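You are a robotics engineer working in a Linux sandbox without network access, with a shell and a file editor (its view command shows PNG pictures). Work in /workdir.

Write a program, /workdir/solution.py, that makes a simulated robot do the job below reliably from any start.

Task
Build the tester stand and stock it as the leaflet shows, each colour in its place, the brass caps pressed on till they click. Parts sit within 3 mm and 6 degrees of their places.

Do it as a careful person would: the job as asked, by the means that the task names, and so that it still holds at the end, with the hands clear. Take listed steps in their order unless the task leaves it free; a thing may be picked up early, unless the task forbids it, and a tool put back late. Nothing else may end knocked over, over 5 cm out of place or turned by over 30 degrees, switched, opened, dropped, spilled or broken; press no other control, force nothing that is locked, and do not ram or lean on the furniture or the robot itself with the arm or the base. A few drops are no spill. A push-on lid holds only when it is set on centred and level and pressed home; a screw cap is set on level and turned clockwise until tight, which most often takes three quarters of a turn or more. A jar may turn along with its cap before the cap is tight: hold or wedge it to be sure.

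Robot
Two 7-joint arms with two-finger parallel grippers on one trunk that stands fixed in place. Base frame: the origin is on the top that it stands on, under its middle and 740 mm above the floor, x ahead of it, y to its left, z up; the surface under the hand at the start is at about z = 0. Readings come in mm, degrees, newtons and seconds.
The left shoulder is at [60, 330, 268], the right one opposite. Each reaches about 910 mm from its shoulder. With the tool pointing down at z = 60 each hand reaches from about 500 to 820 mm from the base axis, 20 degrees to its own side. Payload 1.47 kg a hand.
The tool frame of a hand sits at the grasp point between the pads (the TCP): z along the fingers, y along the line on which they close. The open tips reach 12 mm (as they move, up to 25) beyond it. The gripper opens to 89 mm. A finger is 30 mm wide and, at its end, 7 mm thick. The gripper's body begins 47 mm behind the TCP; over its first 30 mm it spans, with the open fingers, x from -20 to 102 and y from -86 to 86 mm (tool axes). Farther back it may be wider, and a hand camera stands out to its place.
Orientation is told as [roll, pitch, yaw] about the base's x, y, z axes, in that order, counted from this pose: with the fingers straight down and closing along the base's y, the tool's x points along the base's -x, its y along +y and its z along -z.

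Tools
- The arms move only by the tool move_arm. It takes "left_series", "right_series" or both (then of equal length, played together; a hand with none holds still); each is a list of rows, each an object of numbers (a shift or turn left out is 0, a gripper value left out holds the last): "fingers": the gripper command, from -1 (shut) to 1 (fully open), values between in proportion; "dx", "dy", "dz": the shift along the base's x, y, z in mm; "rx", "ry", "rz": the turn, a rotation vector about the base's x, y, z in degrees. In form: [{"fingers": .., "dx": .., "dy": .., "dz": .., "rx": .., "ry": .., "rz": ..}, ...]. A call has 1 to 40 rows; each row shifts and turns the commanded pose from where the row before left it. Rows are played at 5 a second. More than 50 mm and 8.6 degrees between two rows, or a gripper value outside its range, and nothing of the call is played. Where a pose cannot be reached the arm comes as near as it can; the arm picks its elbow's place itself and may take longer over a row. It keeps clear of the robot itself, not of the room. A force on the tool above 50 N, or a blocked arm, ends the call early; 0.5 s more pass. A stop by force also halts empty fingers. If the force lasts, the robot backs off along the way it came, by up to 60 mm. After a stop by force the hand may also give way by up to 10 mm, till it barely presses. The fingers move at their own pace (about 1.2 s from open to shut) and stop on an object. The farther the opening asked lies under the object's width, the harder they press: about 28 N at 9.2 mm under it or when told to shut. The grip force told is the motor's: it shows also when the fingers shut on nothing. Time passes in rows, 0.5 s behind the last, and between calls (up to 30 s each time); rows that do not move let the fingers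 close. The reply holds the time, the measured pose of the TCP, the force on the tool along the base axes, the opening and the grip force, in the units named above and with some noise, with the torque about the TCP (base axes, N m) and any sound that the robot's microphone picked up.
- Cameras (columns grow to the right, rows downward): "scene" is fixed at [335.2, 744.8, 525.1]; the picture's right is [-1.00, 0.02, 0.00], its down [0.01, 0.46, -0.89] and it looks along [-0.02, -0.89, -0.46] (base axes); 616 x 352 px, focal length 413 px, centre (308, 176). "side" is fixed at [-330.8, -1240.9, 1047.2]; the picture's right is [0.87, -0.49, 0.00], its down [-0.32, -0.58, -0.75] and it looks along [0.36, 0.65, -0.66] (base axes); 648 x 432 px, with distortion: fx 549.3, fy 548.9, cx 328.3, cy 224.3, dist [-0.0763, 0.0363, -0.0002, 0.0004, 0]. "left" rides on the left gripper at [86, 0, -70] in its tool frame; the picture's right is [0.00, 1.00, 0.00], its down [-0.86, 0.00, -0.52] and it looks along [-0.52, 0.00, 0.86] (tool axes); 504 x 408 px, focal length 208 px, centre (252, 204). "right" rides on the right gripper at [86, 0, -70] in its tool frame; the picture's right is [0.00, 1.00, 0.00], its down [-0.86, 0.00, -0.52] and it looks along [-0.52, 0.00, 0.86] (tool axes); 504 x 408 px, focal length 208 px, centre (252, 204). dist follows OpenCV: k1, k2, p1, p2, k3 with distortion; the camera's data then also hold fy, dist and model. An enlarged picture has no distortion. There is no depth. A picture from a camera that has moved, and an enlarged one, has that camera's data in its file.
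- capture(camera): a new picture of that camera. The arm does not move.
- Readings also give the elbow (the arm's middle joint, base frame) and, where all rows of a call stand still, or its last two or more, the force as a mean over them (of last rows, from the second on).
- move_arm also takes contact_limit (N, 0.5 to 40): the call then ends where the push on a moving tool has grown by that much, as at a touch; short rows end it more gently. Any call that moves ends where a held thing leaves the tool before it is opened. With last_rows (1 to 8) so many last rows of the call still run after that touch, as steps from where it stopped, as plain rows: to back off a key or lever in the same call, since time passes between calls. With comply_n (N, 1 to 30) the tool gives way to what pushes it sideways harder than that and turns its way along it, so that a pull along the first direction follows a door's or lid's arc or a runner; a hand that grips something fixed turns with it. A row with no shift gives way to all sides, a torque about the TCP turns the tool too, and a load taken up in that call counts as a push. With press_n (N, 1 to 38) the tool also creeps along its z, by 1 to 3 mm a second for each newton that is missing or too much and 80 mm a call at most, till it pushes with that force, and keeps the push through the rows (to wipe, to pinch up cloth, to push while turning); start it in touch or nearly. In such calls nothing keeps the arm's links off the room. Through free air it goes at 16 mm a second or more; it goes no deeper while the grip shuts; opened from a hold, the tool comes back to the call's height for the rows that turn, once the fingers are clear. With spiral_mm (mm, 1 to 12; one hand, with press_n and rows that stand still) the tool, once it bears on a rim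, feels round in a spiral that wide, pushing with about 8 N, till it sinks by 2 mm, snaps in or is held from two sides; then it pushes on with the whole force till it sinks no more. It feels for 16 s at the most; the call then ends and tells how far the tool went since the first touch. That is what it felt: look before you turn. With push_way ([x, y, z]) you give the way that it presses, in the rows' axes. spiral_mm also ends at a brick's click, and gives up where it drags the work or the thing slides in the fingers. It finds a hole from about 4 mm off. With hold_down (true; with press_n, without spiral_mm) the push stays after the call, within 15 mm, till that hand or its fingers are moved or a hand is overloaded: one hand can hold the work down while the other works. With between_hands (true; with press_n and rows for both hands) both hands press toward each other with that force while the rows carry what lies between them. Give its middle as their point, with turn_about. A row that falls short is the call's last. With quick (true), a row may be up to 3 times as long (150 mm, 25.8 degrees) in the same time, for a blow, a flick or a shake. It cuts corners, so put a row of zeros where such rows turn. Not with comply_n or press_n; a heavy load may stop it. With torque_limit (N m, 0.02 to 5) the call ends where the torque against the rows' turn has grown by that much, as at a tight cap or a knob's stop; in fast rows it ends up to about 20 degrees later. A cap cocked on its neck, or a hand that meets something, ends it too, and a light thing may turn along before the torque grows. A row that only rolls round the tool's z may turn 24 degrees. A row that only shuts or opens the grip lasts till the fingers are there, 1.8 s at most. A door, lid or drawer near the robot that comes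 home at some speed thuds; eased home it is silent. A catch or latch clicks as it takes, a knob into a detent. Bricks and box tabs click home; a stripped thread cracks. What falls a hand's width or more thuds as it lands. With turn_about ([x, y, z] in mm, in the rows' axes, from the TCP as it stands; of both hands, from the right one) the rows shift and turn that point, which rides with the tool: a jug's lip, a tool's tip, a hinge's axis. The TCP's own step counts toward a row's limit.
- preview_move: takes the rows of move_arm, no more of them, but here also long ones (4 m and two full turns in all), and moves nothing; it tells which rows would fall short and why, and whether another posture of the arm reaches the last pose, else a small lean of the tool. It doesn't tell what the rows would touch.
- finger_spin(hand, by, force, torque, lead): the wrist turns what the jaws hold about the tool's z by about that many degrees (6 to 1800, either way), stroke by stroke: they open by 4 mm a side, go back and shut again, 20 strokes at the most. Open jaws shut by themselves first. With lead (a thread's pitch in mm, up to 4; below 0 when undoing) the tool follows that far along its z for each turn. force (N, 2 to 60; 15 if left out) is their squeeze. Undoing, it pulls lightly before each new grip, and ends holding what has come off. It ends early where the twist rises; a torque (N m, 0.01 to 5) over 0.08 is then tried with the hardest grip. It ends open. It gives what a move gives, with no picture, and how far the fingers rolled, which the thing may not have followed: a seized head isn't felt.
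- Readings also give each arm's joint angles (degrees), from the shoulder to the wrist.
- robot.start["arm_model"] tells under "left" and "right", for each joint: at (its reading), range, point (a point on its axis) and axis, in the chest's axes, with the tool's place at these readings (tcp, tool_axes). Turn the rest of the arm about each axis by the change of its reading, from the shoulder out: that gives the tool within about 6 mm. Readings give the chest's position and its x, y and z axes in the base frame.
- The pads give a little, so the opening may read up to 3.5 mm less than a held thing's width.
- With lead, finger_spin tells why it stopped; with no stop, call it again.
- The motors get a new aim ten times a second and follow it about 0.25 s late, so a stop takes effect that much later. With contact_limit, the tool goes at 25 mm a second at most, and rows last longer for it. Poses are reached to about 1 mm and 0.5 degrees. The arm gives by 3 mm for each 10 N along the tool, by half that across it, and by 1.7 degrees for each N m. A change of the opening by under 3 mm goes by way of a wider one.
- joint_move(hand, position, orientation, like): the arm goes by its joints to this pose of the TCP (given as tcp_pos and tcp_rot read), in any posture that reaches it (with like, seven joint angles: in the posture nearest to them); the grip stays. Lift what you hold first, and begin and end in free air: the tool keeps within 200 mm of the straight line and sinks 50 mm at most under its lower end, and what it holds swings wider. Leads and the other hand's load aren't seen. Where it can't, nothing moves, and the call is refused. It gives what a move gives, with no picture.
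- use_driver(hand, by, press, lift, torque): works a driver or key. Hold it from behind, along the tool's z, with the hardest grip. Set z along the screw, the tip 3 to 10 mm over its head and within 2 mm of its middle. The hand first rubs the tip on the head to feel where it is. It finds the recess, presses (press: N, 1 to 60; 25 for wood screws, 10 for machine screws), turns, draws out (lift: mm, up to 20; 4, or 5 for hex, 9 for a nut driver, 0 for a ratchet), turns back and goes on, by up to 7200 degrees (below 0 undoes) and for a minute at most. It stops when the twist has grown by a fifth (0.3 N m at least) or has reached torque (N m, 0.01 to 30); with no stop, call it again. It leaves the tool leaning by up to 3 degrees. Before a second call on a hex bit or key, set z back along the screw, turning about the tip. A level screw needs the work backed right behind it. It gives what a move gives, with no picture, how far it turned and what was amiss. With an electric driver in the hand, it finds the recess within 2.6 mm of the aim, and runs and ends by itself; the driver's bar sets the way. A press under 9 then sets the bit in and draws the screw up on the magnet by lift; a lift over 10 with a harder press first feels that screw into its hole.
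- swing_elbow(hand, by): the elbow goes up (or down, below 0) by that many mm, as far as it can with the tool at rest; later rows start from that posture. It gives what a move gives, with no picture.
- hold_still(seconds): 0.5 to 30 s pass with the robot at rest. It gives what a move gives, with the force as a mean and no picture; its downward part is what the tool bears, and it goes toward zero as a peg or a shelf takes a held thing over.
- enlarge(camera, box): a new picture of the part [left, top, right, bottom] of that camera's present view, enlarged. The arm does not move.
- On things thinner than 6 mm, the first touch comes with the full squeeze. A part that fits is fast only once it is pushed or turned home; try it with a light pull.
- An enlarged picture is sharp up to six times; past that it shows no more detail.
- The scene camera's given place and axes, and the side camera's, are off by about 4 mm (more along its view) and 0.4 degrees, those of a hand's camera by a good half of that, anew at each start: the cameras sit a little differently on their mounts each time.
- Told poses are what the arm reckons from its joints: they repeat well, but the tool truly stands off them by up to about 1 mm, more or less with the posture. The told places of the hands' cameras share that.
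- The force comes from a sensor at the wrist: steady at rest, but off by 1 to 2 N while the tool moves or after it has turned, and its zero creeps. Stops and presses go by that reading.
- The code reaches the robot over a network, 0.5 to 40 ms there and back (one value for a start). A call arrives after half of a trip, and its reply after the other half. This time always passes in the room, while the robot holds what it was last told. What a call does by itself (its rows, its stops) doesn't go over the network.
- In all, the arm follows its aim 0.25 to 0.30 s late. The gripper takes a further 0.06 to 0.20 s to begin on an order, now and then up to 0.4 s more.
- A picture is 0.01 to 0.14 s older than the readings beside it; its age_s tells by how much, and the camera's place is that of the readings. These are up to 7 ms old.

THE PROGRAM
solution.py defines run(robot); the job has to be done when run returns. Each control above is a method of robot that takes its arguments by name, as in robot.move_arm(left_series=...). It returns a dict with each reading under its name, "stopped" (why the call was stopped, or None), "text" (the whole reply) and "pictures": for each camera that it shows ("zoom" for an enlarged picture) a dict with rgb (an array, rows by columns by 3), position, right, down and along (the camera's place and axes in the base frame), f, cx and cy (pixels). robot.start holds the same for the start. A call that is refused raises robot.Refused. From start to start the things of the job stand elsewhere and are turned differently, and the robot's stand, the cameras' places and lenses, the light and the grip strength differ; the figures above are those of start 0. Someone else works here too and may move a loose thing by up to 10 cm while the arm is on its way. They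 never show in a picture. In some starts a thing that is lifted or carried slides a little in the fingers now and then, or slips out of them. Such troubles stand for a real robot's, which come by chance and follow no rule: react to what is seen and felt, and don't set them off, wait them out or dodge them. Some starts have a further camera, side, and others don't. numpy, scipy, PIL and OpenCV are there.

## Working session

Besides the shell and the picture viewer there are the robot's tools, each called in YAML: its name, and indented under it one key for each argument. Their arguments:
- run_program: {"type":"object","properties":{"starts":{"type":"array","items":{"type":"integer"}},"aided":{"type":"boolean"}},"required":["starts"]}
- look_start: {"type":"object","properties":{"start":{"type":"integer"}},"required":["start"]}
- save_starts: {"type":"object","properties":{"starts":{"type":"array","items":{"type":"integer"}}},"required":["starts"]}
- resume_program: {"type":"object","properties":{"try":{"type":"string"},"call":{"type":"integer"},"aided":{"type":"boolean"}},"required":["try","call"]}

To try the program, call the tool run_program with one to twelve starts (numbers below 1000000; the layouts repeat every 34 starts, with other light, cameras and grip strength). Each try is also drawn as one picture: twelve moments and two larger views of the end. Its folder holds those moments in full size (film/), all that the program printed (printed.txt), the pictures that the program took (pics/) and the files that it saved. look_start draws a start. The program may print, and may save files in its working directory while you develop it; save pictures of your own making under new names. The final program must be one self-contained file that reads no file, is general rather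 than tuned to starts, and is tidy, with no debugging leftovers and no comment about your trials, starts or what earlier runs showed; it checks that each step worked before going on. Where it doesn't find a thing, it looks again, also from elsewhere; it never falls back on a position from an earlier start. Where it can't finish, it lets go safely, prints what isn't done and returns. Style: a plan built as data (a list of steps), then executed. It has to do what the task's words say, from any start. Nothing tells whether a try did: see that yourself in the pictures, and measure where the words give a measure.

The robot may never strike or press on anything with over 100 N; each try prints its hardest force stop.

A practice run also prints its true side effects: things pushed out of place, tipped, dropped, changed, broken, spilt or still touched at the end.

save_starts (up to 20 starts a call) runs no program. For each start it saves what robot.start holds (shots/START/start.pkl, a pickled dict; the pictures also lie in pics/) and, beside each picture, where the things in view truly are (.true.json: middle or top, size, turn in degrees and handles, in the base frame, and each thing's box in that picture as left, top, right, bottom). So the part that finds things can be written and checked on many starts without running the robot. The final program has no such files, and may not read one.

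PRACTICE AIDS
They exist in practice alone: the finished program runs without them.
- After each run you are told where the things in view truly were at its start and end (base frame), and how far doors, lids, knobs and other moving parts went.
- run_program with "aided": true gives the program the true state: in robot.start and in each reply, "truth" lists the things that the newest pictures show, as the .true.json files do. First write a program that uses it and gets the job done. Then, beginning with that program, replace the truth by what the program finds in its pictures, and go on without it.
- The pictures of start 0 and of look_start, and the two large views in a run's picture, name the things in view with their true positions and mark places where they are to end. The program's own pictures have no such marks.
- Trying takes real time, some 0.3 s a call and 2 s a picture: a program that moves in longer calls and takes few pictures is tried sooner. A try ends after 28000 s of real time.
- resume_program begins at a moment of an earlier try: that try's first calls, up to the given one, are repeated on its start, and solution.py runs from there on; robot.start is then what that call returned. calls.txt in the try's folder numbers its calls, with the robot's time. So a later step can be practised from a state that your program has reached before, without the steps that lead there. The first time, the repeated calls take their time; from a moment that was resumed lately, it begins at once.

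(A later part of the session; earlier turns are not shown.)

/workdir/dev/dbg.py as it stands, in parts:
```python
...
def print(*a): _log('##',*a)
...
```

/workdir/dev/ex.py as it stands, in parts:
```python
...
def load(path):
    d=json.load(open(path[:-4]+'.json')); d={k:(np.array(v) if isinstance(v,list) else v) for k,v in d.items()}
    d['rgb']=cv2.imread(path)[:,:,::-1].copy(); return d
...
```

```bash
cd /workdir && cat dev/dbg.py dev/res.py dev/replay.py dev/t10.py dev/t12.py dev/mock.py dev/t5.py dev/t6.py dev/vis.py; ls runs | tail -30; ls shots/0 shots/0/pics
```

```text
# ---- development logging
import pickle as _pickle, time as _time, traceback as _tb, builtins as _b
np.set_printoptions(suppress=True, precision=1, linewidth=200)
class _D: log=None; t=0; looks=[]; calls=0
def _log(*a):
    if _D.log is None: _D.log=open('log.txt','w')
    _b.print('%4d %4.0f'%(_D.calls,_D.t),*a,file=_D.log,flush=True)
def print(*a): _log('##',*a)
def _wrap(cls,name,after=None,before=None):
    old=getattr(cls,name)
    def new(self,*a,**k):
        c=before(self,*a,**k) if before else None
        r=old(self,*a,**k)
        if after: after(self,r,c,*a,**k)
        return r
    setattr(cls,name,new)
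class _Robot:
    def __init__(s,r): s.r=r; s.start=r.start; s.Refused=r.Refused
    def __getattr__(s,n):
        f=getattr(s.r,n)
        def g(**k):
            _D.calls+=1
            try: r=f(**k)
            except s.Refused as e: _log('REFUSED',n,str(e)[:200]); raise
            _D.t=r.get('t',_D.t)
            tx=r.get('text','')
            for l in tx.split('\n'):
                if any(w in l for w in('sound','heard','click','thud','went since')): _log('   TEXT',l[:200])
            return r
        return g
def _state(m): return [(t.kind.name,t.colour,t.pose,t.holder is not None) for t in m.things]
def _look(m,v,c,arm,*a,**k):
    v.n=_D.calls
    _D.looks.append(dict(n=_D.calls,hand=arm.hand,tool=arm.tool,mount=arm.mount,cast=arm.cast,f=v.f,centre=v.centre,width=arm.width,joints={h:x.joints for h,x in m.arms.items()},other=m.other(arm).balls(),load=m.things.index(arm.load) if arm.load else None,things=_state(m)))
_wrap(Finder,'look',_look)
_names={id(v):k for k,v in dict(FLAT=FLAT,LOOSE=LOOSE,STANDING=STANDING,SEATED=SEATED,GRIPPED=GRIPPED,SLID=SLID,SLIPPED=SLIPPED).items()}
def _fit(m,f,c,thing,sights,expected,sigma,frame=None):
    fr=central(thing.kind,expected[None])[0] if frame is None else frame
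    if len(sights)<5: _log('  fit',thing,[s.view.n for s in sights],'%d/%d n%d'%(100*f.edges,100*f.paint,f.count),_names.get(id(sigma),''),twist_between(fr,expected,f.pose),'' if convincing(f) else 'BAD')
_wrap(Finder,'fit',_fit)
_wrap(Finder,"search",lambda m,f,c,thing,views,*a,**k:_log('  search',thing,f and ('%d/%d n%d'%(100*f.edges,100*f.paint,f.count),apply(f.pose,thing.kind.middle),round(angle(f.pose[:3,2],UP))),'' if convincing(f) else 'BAD'))
_wrap(Finder,'calibrate',lambda m,r,c,th,views:_log('  mounts',len(views),*[twist_between(np.eye(4),np.eye(4),a.mount).round(2).tolist() for a in m.arms.values()]))
def _play(m,r,c,arm,steps,width=None,**o):
    _log('  play',arm.hand[0],len(steps),np.sum(steps,0),'w%.1f'%arm.width,'F',arm.force,'err',np.r_[arm.tool[:3,3]-arm.aim[:3,3],rotvec(arm.tool@inverse(arm.aim))],'moved',arm.tool[:3,3]-c[:3,3],r['stopped'] or '')
_wrap(Mover,'play',_play,lambda m,arm,*a,**k:arm.tool)
_wrap(Mover,'swing',lambda m,r,c,arm,j,*a:_log('  swing',arm.hand[0],arm.joints.round().astype(int).tolist(),arm.tool[:3,3].round(),'dq %.0f'%np.abs(arm.joints-j).max()))
def _choose(m,ch,c,thing,*a,**k):
    _log('CHOOSE',thing,ch and (ch.arm.hand,'%.1f'%ch.cost,'w%g'%ch.grasp.width,'tilt %d'%round(np.degrees(np.arctan2(ch.grasp.hold[0,2],-ch.grasp.hold[2,2])))))
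_wrap(Planner,'choose',_choose)
_run=run
def run(robot):
    t=_time.time()
    try: _run(_Robot(robot))
    except Exception: _log(_tb.format_exc()); _b.print(_tb.format_exc()[-300:])
    _log('END real %.0f cpu %.0f'%(_time.time()-t,_time.process_time()))
    _pickle.dump(_D.looks,open('looks.pkl','wb'))

# ---- development: carry on from a logged look
def resumed(robot, run, n):
    import glob, types
    L={l['n']:l for l in _pickle.load(open(glob.glob(f'/workdir/runs/{run}')[0]+'/looks.pkl','rb'))}
    start=dict(robot.start); start['pictures']={h:robot.capture(camera=h)['pictures'][h] for h in HANDS}
    robot.start=start
    b=Builder(robot); l=L[n]
    for t,(k,c,T,h) in zip(b.things,l['things']): t.pose=T; t.holder=b.base if h else None
    for m in sorted(L):
        if m<=n: a=b.arms[L[m]['hand']]; a.mount,a.cast=L[m]['mount'],L[m]['cast']
    a=b.arms[l['hand']]
    if l['load'] is not None: a.load=b.things[l['load']]; a.hold=inverse(l['tool'])@a.load.pose; a.load.pose=a.tool@a.hold
    b.keep_out=fences(-760,520)
    return b,a
from vis import *
import lib
np.set_printoptions(suppress=True,precision=1,linewidth=200)
K={k.name:k for k in (LEAFLET,BASE,RACK,BOARD,CHEEK,POST,SIGN,PLATE,SHELF,BOTTLE,JAR,CAP)}
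class Run:
    def __init__(s,d):
        s.d=glob.glob(f'/workdir/runs/{d}*')[0] if not d.startswith('/') else d
        s.L={l['n']:l for l in pickle.load(open(s.d+'/looks.pkl','rb'))}
        P=sorted((p for p in glob.glob(s.d+'/pics/*.png') if '/000_' not in p),key=lambda p:int(p.split('/')[-1].split('_')[0])); s.P=dict(zip(sorted(s.L),P[max(len(P)-len(s.L),0):]))
    def finder(s,n):
        l=s.L[n]; f=Finder.__new__(Finder); f.random=np.random.default_rng(0); f.keep_out=[]; f.arms={h:Arm(h) for h in HANDS}; f.things=[]
        for k,c,T,h in l['things']:
            t=Thing(K[k],c); t.pose=T; f.things.append(t)
        return f
    def view(s,n,f):
        l=s.L[n]; a=f.arms[l['hand']]; a.tool,a.mount,a.cast,a.width,a.joints=l['tool'],l['mount'],l['cast'],l['width'],l['joints'][l['hand']]
        a.load=f.things[l['load']] if l['load'] is not None else None
        rgb=cv2.imread(s.P[n])[:,:,::-1]
        balls=np.vstack([a.limbs(),l['other']])
        bl=placed(a.tool,hand_solids(a.width))+MAST+[block([1.8*r]*3,at) for *at,r in balls]
        return View(dict(f=l['f'],cx=l['centre'][0]+.5,cy=l['centre'][1]+.5,rgb=rgb),a,bl)
    def after(s,n):
        ks=sorted(s.L); i=ks.index(n)
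        while i+1<len(ks) and ks[i+1]==ks[i]+1: i+=1
        return ks[min(i+1,len(ks)-1)]
def paint(f,v,scale=1,gain=1.4,only=None):
    im=cv2.resize(np.clip(v.rgb[:,:,::-1]*gain,0,255).astype(np.uint8),None,fx=scale,fy=scale,interpolation=cv2.INTER_CUBIC)
    for th in only or f.things:
        if th.pose is None: continue
        m=f.sights(th,[v])[0].matches(th.kind,th.pose,2)
        if m is None: continue
        for u,w in ((v.pixels(apply(inverse(v.camera()),m.points))+0.5)*scale-0.5).round().astype(int):
            if u>=0 and w>=0: im[w:w+2,u:u+2]=(0,255,0) if th is v.arm.load else (0,0,255)
    return im
if __name__=='__main__':
    ims=[]
    for a in sys.argv[1:]:
        if '_' in a: R=Run(a); continue
        n=int(a); f=R.finder(R.after(n)); l=R.L[n]; l2=R.L[R.after(n)]
        if l['load'] is not None:
            f.things[l['load']].pose=l['tool']@inverse(l2['tool'])@f.things[l['load']].pose if l2['load']==l['load'] else l['things'][l['load']][2]
        im=paint(f,R.view(n,f)); cv2.putText(im,str(n),(3,13),0,.45,(0,255,255),1); ims.append(im)
    mont(ims,min(len(ims),3 if len(ims) in(3,5,6,9) else 4))
from replay import *
from mock import Mock
def builder(run,n):
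    R=Run(run); l=R.L[n]; b=Builder(Mock(int(run.split('start')[1])%34))
    for t,(k,c,T,h) in zip(b.things,l['things']): t.pose=T; t.holder=b.base if h else None
    for h,a in b.arms.items(): a.joints=l['joints'][h]; a.tool=a.aim=link_poses(h,a.joints)[-1]
    a=b.arms[l['hand']]; a.width=l['width']
    if l['load'] is not None: a.load=b.things[l['load']]; a.hold=inverse(l['tool'])@a.load.pose; a.gripped=a.width
    b.keep_out=fences(-760,520)
    return b,a
if __name__=='__main__':
    b,a=builder('020_start14',315)
    th=[t for t in b.parts if t.kind is JAR and t.colour=='yellow'][0]; st=leaflet_steps(COLOURS)[10]
    print(th.pose.round(2))
    ch=b.choose(th,[b.seat(st)],grasps(JAR)); print(ch.cost,ch.pick.cost,ch.place.cost,ch.pick.joints,ch.place.joints)
    for q in (ch.place.joints,[66,-25,-16,153,78,-9,-25],[61,-22,-16,156,53,12,-59]):
        print([T[:3,3].round() for T in link_poses('right',np.array(q,float))], b.arm_room(a,np.array([q],float),hand_balls(40),[]))
from t10 import *
b,a=builder('020_start15',98)
th=[t for t in b.parts if t.kind is SHELF][0]; steps=leaflet_steps(COLOURS); b.undone(steps); st=steps[2]
ch=b.choose(th,[b.seat(st)],grasps(SHELF)); print(ch.cost,ch.pick.joints,ch.place.joints)
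b,a=builder('020_start15',103); b.undone(steps)
tool=ch.place.part@inverse(a.hold); h=b.hover_height(a,tool); goal=b.nearest_posture(a,shift(z=h)@tool,ch.place.joints); print(h,a.joints,goal)
print(b.leeway(a,np.array([a.joints,goal]),CRUISE))
for i in range(3):
    t=time.time()
    try: print(b.route(a,goal,CRUISE),time.time()-t)
    except Setback as e: print(e,time.time()-t)
for t in b.resting(): print(t,t.middle())
import sys,pickle; sys.path[:0]=['/workdir/dev','/workdir']
from lib import *
class Mock:
    class Refused(Exception): pass
    def __init__(s,n):
        s.start=pickle.load(open(f'/workdir/shots/{n}/start.pkl','rb')); s.st=dict(s.start); s.n=0; s.b=None
    def set(s,h,q):
        T=link_poses(h,q)[-1]
        s.st[h+'_tcp_pos']=T[:3,3].tolist(); s.st[h+'_tcp_rot']=Rotation.from_matrix((T@DOWN)[:3,:3]).as_euler('xyz',degrees=True).tolist(); s.st[h+'_joint angles']=list(q); s.n+=1
        return dict(s.st)
    def joint_move(s,hand,position,orientation,like): return s.set(hand,np.array(like))
    def capture(s,camera): return dict(pictures={camera:s.start['pictures'][camera]})
    def enlarge(s,camera,box): return dict(pictures={'zoom':s.start['pictures'][camera]})
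    def move_arm(s,left_series=None,right_series=None,**o):
        h='left' if left_series else 'right'; q=np.array(s.st[h+'_joint angles']); T=link_poses(h,q)[-1]
        rows=left_series or right_series; assert len(rows)<=40
        for r in rows:
            d=np.array([r.get(k,0) for k in('dx','dy','dz','rx','ry','rz')]); assert np.linalg.norm(d[:3])<=50 and np.linalg.norm(d[3:])<=8.6
            T=pose(T[:3,3]+d[:3],(turn(*d[3:])@T)[:3,:3])
            if 'fingers' in r: s.st[h+'_width']=max((r['fingers']+1)/2*OPEN,s.b.expect if s.b and r['fingers']==-1 else 0)
        if np.abs([[r.get(k,0) for k in('dx','dy','dz','rx','ry','rz')] for r in rows]).max()>0:
            Q=postures(h,T,0.5)
            if len(Q): q=Q[np.argmin(((Q-q)**2).sum(1))]
            else: print('UNREACHABLE')
        return s.set(h,q)
from vis import *
from mock import Mock
np.set_printoptions(suppress=True,precision=0,linewidth=160)
K={k.name:k for k in (LEAFLET,BASE,RACK,BOARD,CHEEK,POST,SIGN,PLATE,SHELF,BOTTLE,JAR,CAP)}
def world(s):
    o=[]
    for n,c,T in pickle.load(open(f'/workdir/dev/world{s}.pkl','rb')):
        t=Thing(K[n],c); t.pose=T; o.append(t)
    return o
SEATS=[(CHEEK,None,shift(x,26,10)@turn(z=90)) for x in(-132,132)]+[(SHELF,None,shift(0,26,70))]+[(k,c,shift(x,y,z)) for k,y,z in((BOTTLE,26,75),(JAR,-32,10),(PLATE,-72,14)) for x,c in zip(COLUMNS,COLOURS)]+[(POST,None,shift(x,70,4)) for x in(-110,110)]+[(SIGN,None,shift(0,70,160))]+[(CAP,None,shift(x,70,216)) for x in(-110,110)]
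if __name__=='__main__':
  for s in map(int,sys.argv[1:]):
    p=Planner(Mock(s)); p.things=world(s); base=p.things[1]; o=[]; t0=time.process_time()
    for k,c,S in SEATS:
        th=[t for t in p.things if t.kind is k and t.colour==c and not t.holder][0]
        if th.pose is None: continue
        ch=p.choose(th,base.pose@S)
        nm=(c or '')[:2]+k.name.split()[-1][:3]
        if ch: o.append('%s %s%.1f t%d'%(nm,ch.arm.hand[0],ch.cost,round(np.degrees(np.arctan2(ch.grasp.hold[0,2],-ch.grasp.hold[2,2])))))
        else: o.append('!!'+nm)
        th.pose=base.pose@S; th.holder=base
    print(s,'%.0fs'%(time.process_time()-t0),', '.join(o))
from t5 import *
import lib
class B(Builder):
    def search(s,th,views):
        for w in s.W:
            if w.kind is th.kind and w.colour==th.colour and w.pose is not None and not any(t.pose is not None and t.kind is th.kind and gap(t.pose,w.pose)[0]<10 for t in s.things): return Fit(w.pose,.7,.9,100)
    def fit(s,th,sights,T,sigma,frame=None): return Fit(T,.7,.9,100)
    def calibrate(s,*a): pass
    def read_leaflet(s,*a): return COLOURS
    def pick(s,th,ch): s.expect=ch.grasp.width; super().pick(th,ch)
for n in map(int,sys.argv[1:]):
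    r=Mock(n); b=B(r); r.b=b; b.W=world(n); lib.Builder=lambda r:b; t=time.process_time()
    lib.print=lambda *a: None if any(w in str(a) for w in('ends at','seen at')) or isinstance(a[0],int) else print(*a)
    lib.run(r); print(n,r.n,'calls %.0fs'%(time.process_time()-t))
import sys,pickle,json,glob,time; sys.path[:0]=['/workdir/dev','/workdir']
from lib import *
from mont import mont
KN={'tester stand base':BASE,'shelf cheek':CHEEK,'forked post':POST,'bottle shelf':SHELF,'header sign':SIGN,'serum tester':BOTTLE,'cream tester':JAR,'name plate':PLATE}
def truth_things(lst):
    out=[]
    for t in lst:
        n=t['name']; col=None
        if n.split()[0] in COLOURS: col,n=n.split(' ',1)
        if n not in KN: continue
        th=Thing(KN[n],col); th.tilt=t['tilt']; th.pose=shift(*t['centre'])@turn(z=t['yaw'])@pose(-th.kind.middle); out.append(th)
    return out
def truth(s):
    T={}
    for f in glob.glob(f'/workdir/shots/{s%34}/pics/*.true.json'):
        for t in json.load(open(f))['things']: T[(t['name'],tuple(t['centre']))]=t
    return truth_things(T.values())
def blinds_of(hand,joints,tool,width):
    b=placed(tool,hand_solids(width))+MAST
    for h in HANDS:
        for x in np.vstack(link_balls(h,link_poses(h,joints[h]))): b.append(block([1.8*x[3]]*3,x[:3]))
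    return b
def survey(path):
    d=pickle.load(open(path,'rb')); arms={h:Arm(h) for h in HANDS}; V=[]
    for v in d['views']:
        a=arms[v['hand']]; a.tool=v['tool']; V.append(View(v['pic'],a,blinds_of(v['hand'],v['joints'],v['tool'],v['width'])))
    for a in arms.values(): a.cast=colour_cast([v.rgb for v in V if v.arm is a])
    return V
def draw(view,things,scale=1,gain=1.3,crop=None,colour=(0,0,255)):
    im=cv2.resize(np.clip(view.rgb[:,:,::-1]*gain,0,255).astype(np.uint8),None,fx=scale,fy=scale,interpolation=cv2.INTER_CUBIC); c=None
    for th in things:
        if th.pose is None: continue
        f=Sight(view).matches(th.kind,th.pose,2)
        if f is None: continue
        uv=(view.pixels(apply(inverse(view.camera()),f.points))+0.5)*scale; c=uv.mean(0)
        for u,v in uv.astype(int): im[v:v+(2 if scale>2 else 1),u:u+(2 if scale>2 else 1)]=colour
    if crop and c is not None:
        im=cv2.copyMakeBorder(im,crop,crop,crop,crop,0); u,v=c.astype(int); im=im[v:v+2*crop,u:u+2*crop]
    return im
012_start6
012_start7
012_start8
012_start9
013_start0
013_start10
013_start11
013_start12
013_start13
013_start3
013_start7
013_start8
014_start47
015_start13
015_start14
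015_start15
015_start2
016_start13
016_start14
016_start15
016_start2
017_start14
018_start14
019_start14
020_start13
020_start14
020_start15
020_start2
021_start14
021_start2
shots/0:
pics
start.pkl

shots/0/pics:
000_left.json
000_left.png
000_left.true.json
000_right.json
000_right.png
000_right.true.json
000_scene.json
000_scene.png
000_scene.true.json
000_side.json
000_side.png
000_side.true.json
```

View /workdir/start0/pics/000_scene.png

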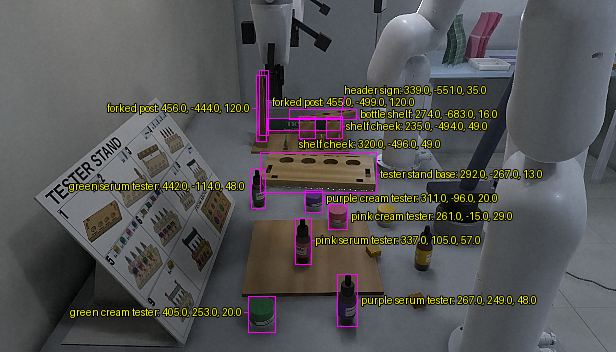

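View /workdir/start0/pics/000_side.png

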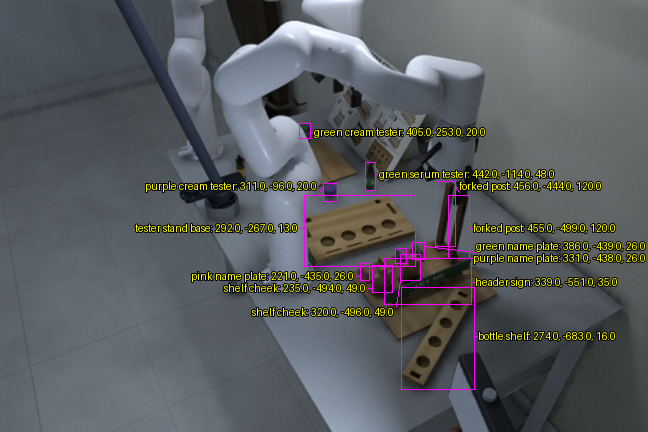

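```bash
cd /workdir && for d in runs/01[5-9]* runs/020*; do echo "== $d $(grep -c . $d/log.txt)"; grep -n -B2 "slipped out" $d/log.txt | cut -c1-170 | head -24; done
```

```text
== runs/015_start13 679
== runs/015_start14 160
== runs/015_start15 492
== runs/015_start2 731
== runs/016_start13 866
== runs/016_start14 300
== runs/016_start15 135
== runs/016_start2 357
== runs/017_start14 
== runs/018_start14 
== runs/019_start14 214
== runs/020_start13 6378
168- 108  204   play r 8 [  0.2  -0.2 -21.8   0.    0.1   0. ] w66.0 F [0.  0.2 0.1] err [ 0.1 -0.3  0.6  0.2 -0.1 -0.1] moved [  0.    0.1 -21.8] 
169- 109  206   play r 1 [0. 0. 0. 0. 0. 0.] w50.0 F [0.3 0.1 0.1] err [ 0.2 -0.3  0.6  0.1 -0.1 -0.1] moved [0.1 0.  0. ] 
170: 110  209 ## shelf at +0 mm: the shelf slipped out of the fingers
--
1900- 847 1482   play r 1 [0. 0. 0. 0. 0. 0.] w50.0 F [-2.9  1.2  0.1] err [-1.3  1.4 -0.1  0.1  0.2  0.2] moved [-1.9  0.3  0.2] 
1901- 848 1484    TEXT heard: thud
1902: 848 1484 ## cheek at -132 mm: the cheek slipped out of the fingers
--
3905-1488 3081   play r 8 [ -0.1  -0.2 -21.8   0.1   0.1   0.1] w45.6 F [-0.2  0.   0. ] err [ 0.4 -0.   0.3 -0.2 -0.  -0.1] moved [  0.   -0.2 -21.5] 
3906-1489 3082   play r 1 [0. 0. 0. 0. 0. 0.] w29.6 F [-0.1  0.9  1.1] err [ 1.2 -0.2  0.8  0.1 -0.1 -0.2] moved [ 0.8 -0.2  0.5] 
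3907:1490 3085 ## purple serum bottle at -93 mm: the purple serum bottle slipped out of the fingers
== runs/020_start14 8125
173- 107  206   swing r [-29, 6, 4, 110, -6, 57, 143] [ 536. -562.  234.] dq 3
174- 108  209    TEXT heard: thud
175: 108  209 ## shelf at +0 mm: the shelf slipped out of the fingers
== runs/020_start15 561
561-    ~~~~~~~~~~~~~~^^
562-  File "solution.py", line 938, in check_load
563:    raise Setback(f"the {thing} slipped out of the fingers")
564:<run_path>.Setback: the shelf slipped out of the fingers
== runs/020_start2 2852
131-  80  157   play l 8 [  0.   0. 120.   0.   0.   0.] w50.1 F [-0.1  0.1 -0.1] err [ 0.2 -0.  -0.2  0.   0.1 -0. ] moved [  0.7  -0.3 119.9] 
132-  81  159    TEXT heard: thud
133:  81  159 ## cheek at +132 mm: the cheek slipped out of the fingersgrep: runs/017_start14/log.txt: No such file or directory
grep: runs/017_start14/log.txt: No such file or directory
grep: runs/018_start14/log.txt: No such file or directory
grep: runs/018_start14/log.txt: No such file or directory
```

```bash
cd /workdir && python3 - <<'E'
import json,glob
for s in range(20):
    T={}
    for f in glob.glob(f'shots/{s}/pics/*.true.json'):
        for t in json.load(open(f))['things']: T[t['name'],tuple(t['centre'])]=t
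    b=[t for t in T.values() if 'base' in t['name']][0]
    odd=[(t['name'],t['centre'],t['tilt']) for t in T.values() if t['tilt']>3]
    print(s,b['centre'],b['yaw'],odd)
E
cat runs/020_start2/calls.txt | sed -n 60,75p | cut -c1-200
```

```text
0 [292.0, -267.0, 13.0] -7.0 [('bottle shelf', [274.0, -683.0, 16.0], 4)]
1 [280.0, -220.0, 13.0] -90.0 [('bottle shelf', [402.0, -681.0, 16.0], 5)]
2 [415.0, -183.0, 13.0] 179.0 []
3 [222.0, -107.0, 13.0] -95.0 [('pink serum tester', [418.0, 354.0, 15.0], 90)]
4 [228.0, -71.0, 13.0] -92.0 []
5 [262.0, -122.0, 13.0] -90.0 [('bottle shelf', [377.0, -566.0, 17.0], 5)]
6 [274.0, -233.0, 13.0] -93.0 []
7 [219.0, -110.0, 13.0] 8.0 [('purple serum tester', [495.0, 190.0, 39.0], 54)]
8 [270.0, 184.0, 13.0] -93.0 []
9 [276.0, -108.0, 13.0] -90.0 [('bottle shelf', [311.0, -556.0, 17.0], 9), ('pink serum tester', [364.0, 369.0, 15.0], 90)]
10 [280.0, -120.0, 13.0] -90.0 [('bottle shelf', [441.0, -578.0, 17.0], 4), ('pink cream tester', [434.0, 22.0, 20.0], 90)]
11 [506.0, -273.0, 13.0] -9.0 [('bottle shelf', [240.0, -691.0, 15.0], 13), ('pink serum tester', [485.0, 172.0, 43.0], 46)]
12 [237.0, -28.0, 13.0] 139.0 [('bottle shelf', [285.0, -482.0, 15.0], 6)]
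13 [280.0, -120.0, 13.0] -90.0 [('purple cream tester', [271.0, 315.0, 25.0], 21)]
14 [265.0, -124.0, 13.0] -92.0 [('bottle shelf', [406.0, -556.0, 17.0], 9)]
15 [280.0, -20.0, 13.0] -90.0 [('bottle shelf', [420.0, -447.0, 19.0], 7)]
16 [276.0, -86.0, 13.0] -90.0 []
17 [433.0, -158.0, 13.0] -177.0 [('bottle shelf', [416.0, -553.0, 18.0], 7), ('green cream tester', [439.0, 52.0, 25.0], 21)]
18 [282.0, -124.0, 13.0] -84.0 [('bottle shelf', [349.0, -598.0, 16.0], 4)]
19 [280.0, -20.0, 13.0] -90.0 [('bottle shelf', [427.0, -464.0, 17.0], 8)]
60 128.2 s enlarge
61 129.2 s move_arm
62 129.9 s move_arm
63 130.7 s move_arm
64 134.6 s move_arm
65 135.9 s move_arm
66 136.7 s joint_move
67 137.6 s move_arm
68 139.4 s move_arm
69 139.4 s capture
70 139.4 s enlarge
71 142.4 s joint_move
72 144.3 s joint_move
73 145.7 s joint_move
74 145.7 s capture
75 146.2 s enlarge
```

```bash
cd /workdir && python3 - <<'E'
import re,glob,collections,numpy as np
S=collections.defaultdict(list)
for d in ['020_start13','020_start14','020_start2','020_start15']:
    for l in open(f'runs/{d}/log.txt'):
        m=re.match(r'\s*(\d+)\s+\d+\s+fit (.*?) \[([\d, ]+)\] (-?\d+)/(\d+) n(\d+) (\w*)',l)
        if m and int(m[1])<620:
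            nm=m[2].split()[-1]
            S[nm,m[7]].append((int(m[4]),int(m[5]),int(m[6])))
for k in sorted(S):
    a=np.array(S[k]); a=a[a[:,2]>40]
    if len(a)>3: print(k,len(a),'edges',np.percentile(a[:,0],[2,10,50,90]).round(),'paint',np.percentile(a[:,1],[2,10,50]).round(),'n',np.percentile(a[:,2],[10,50]).round())
E
grep -h "##" runs/020_start{13,14,2}/log.txt | awk '$1<560' | grep -v "SINK\|SEEN" | cut -c1-130 | head -50
```

```text
('base', 'FLAT') 154 edges [70. 75. 82. 87.] paint [74. 79. 88.] n [142. 301.]
('board', 'FLAT') 14 edges [74. 78. 80. 82.] paint [87. 88. 94.] n [56. 74.]
('bottle', 'GRIPPED') 8 edges [67. 69. 76. 77.] paint [66. 70. 76.] n [120. 124.]
('bottle', 'LOOSE') 66 edges [56. 62. 71. 75.] paint [22. 56. 76.] n [61. 92.]
('bottle', 'SEATED') 18 edges [56. 60. 66. 70.] paint [33. 39. 68.] n [49. 93.]
('bottle', 'SLID') 8 edges [67. 69. 76. 78.] paint [67. 70. 76.] n [121. 124.]
('bottle', 'SLIPPED') 8 edges [63. 66. 76. 78.] paint [67. 72. 76.] n [120. 124.]
('bottle', 'STANDING') 48 edges [58. 61. 71. 76.] paint [54. 65. 77.] n [69. 92.]
('cap', '') 6 edges [46. 47. 48. 50.] paint [22. 24. 35.] n [51. 64.]
('cap', 'LOOSE') 25 edges [46. 55. 61. 74.] paint [45. 66. 86.] n [59. 73.]
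('cap', 'STANDING') 19 edges [55. 56. 61. 69.] paint [71. 75. 87.] n [67. 90.]
('cheek', '') 16 edges [11. 15. 37. 45.] paint [76. 80. 86.] n [ 80. 137.]
('cheek', 'GRIPPED') 8 edges [63. 64. 68. 76.] paint [72. 83. 92.] n [147. 175.]
('cheek', 'LOOSE') 77 edges [41. 46. 65. 74.] paint [67. 76. 86.] n [ 85. 127.]
('cheek', 'SEATED') 24 edges [39. 41. 65. 70.] paint [65. 72. 82.] n [ 78. 200.]
('cheek', 'SLID') 8 edges [63. 64. 68. 76.] paint [72. 83. 92.] n [149. 174.]
('cheek', 'SLIPPED') 8 edges [63. 64. 69. 77.] paint [72. 83. 92.] n [145. 174.]
('cheek', 'STANDING') 40 edges [30. 35. 51. 69.] paint [67. 81. 85.] n [102. 112.]
('jar', '') 44 edges [32. 60. 68. 72.] paint [0. 0. 0.] n [64. 80.]
('jar', 'GRIPPED') 17 edges [68. 69. 76. 79.] paint [81. 82. 89.] n [147. 149.]
('jar', 'LOOSE') 138 edges [51. 61. 73. 81.] paint [14. 62. 90.] n [100. 123.]
('jar', 'SEATED') 32 edges [61. 63. 70. 74.] paint [59. 78. 86.] n [ 96. 109.]
('jar', 'SLID') 17 edges [68. 69. 77. 80.] paint [80. 82. 89.] n [147. 149.]
('jar', 'SLIPPED') 17 edges [68. 69. 77. 80.] paint [81. 82. 89.] n [146. 149.]
('jar', 'STANDING') 63 edges [50. 59. 74. 83.] paint [12. 15. 89.] n [105. 125.]
('leaflet', 'FLAT') 13 edges [55. 56. 61. 63.] paint [71. 87. 93.] n [65. 88.]
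('plate', 'GRIPPED') 10 edges [66. 67. 72. 87.] paint [75. 93. 97.] n [126. 130.]
('plate', 'LOOSE') 130 edges [50. 59. 75. 82.] paint [21. 34. 66.] n [52. 60.]
('plate', 'SEATED') 22 edges [49. 55. 72. 85.] paint [32. 36. 62.] n [54. 60.]
('plate', 'SLID') 10 edges [67. 67. 73. 87.] paint [74. 84. 97.] n [126. 130.]
('plate', 'SLIPPED') 10 edges [68. 72. 78. 89.] paint [74. 84. 96.] n [127. 132.]
('plate', 'STANDING') 109 edges [50. 57. 75. 82.] paint [22. 34. 72.] n [53. 62.]
('post', 'GRIPPED') 4 edges [75. 76. 80. 83.] paint [56. 62. 84.] n [227. 227.]
('post', 'LOOSE') 55 edges [44. 56. 84. 87.] paint [19. 41. 71.] n [ 69. 104.]
('post', 'SEATED') 5 edges [60. 65. 77. 83.] paint [ 8. 30. 73.] n [106. 229.]
('post', 'SLID') 4 edges [79. 79. 82. 85.] paint [81. 81. 84.] n [227. 229.]
('post', 'SLIPPED') 4 edges [80. 80. 80. 84.] paint [80. 80. 84.] n [226. 227.]
('post', 'STANDING') 49 edges [44. 63. 84. 86.] paint [ 5. 42. 69.] n [ 60. 103.]
('rack', 'FLAT') 18 edges [66. 70. 77. 82.] paint [22. 63. 87.] n [ 58. 117.]
('shelf', 'GRIPPED') 12 edges [72. 80. 83. 85.] paint [92. 92. 92.] n [224. 231.]
('shelf', 'LOOSE') 71 edges [53. 65. 83. 89.] paint [69. 82. 90.] n [105. 231.]
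('shelf', 'SEATED') 31 edges [55. 65. 77. 83.] paint [76. 82. 88.] n [102. 225.]
('shelf', 'SLID') 12 edges [80. 81. 85. 86.] paint [92. 92. 92.] n [223. 231.]
('shelf', 'SLIPPED') 12 edges [80. 81. 85. 86.] paint [92. 92. 92.] n [223. 231.]
('shelf', 'STANDING') 39 edges [38. 40. 80. 89.] paint [75. 87. 92.] n [153. 261.]
('sign', 'LOOSE') 48 edges [57. 67. 79. 87.] paint [51. 62. 83.] n [108. 136.]
('sign', 'STANDING') 45 edges [43. 56. 78. 86.] paint [42. 60. 83.] n [ 97. 138.]
 110  209 ## shelf at +0 mm: the shelf slipped out of the fingers
 260  421 ## cheek at -132 mm: no way to take it
 262  423 ## cheek at -132 mm: no way to take it
 331  547 ## yellow cream jar at +93 mm: the yellow cream jar is not where it was
 335  550 ## yellow cream jar at +93 mm: the yellow cream jar is not where it was
 360  597 ## yellow cream jar at +93 mm: the yellow cream jar is not where it was
 507  836 ## yellow name plate at +93 mm: the right arm refused a move
 108  209 ## shelf at +0 mm: the shelf slipped out of the fingers
 340  531 ## yellow cream jar at +93 mm: the right arm refused a move
 382  597 ## yellow cream jar at +93 mm: the right arm refused a move
 401  628 ## cheek at -132 mm: no way to take it
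 401  628 ## cheek at -132 mm: no way to take it
 462  742 ## yellow cream jar at +93 mm: the right arm refused a move
 519  845 ## yellow cream jar at +93 mm: the right arm refused a move
 544  886 ## cheek at +132 mm: no way to take it
 544  886 ## cheek at +132 mm: no way to take it
  81  159 ## cheek at +132 mm: the cheek slipped out of the fingers
  90  175 ## cheek at +132 mm: no way to take it
 116  235 ## cheek at +132 mm: no way to take it
 136  281 ## cheek at +132 mm: no way to take it
 156  328 ## cheek at +132 mm: no way to take it
 179  376 ## cheek at +132 mm: no way to take it
 197  422 ## cheek at +132 mm: no way to take it
 221  481 ## cheek at +132 mm: no way to take it
 482  881 ## header sign at +0 mm: the header sign has moved
 543  973 ## header sign at +0 mm: the header sign is not seen in its seat
```

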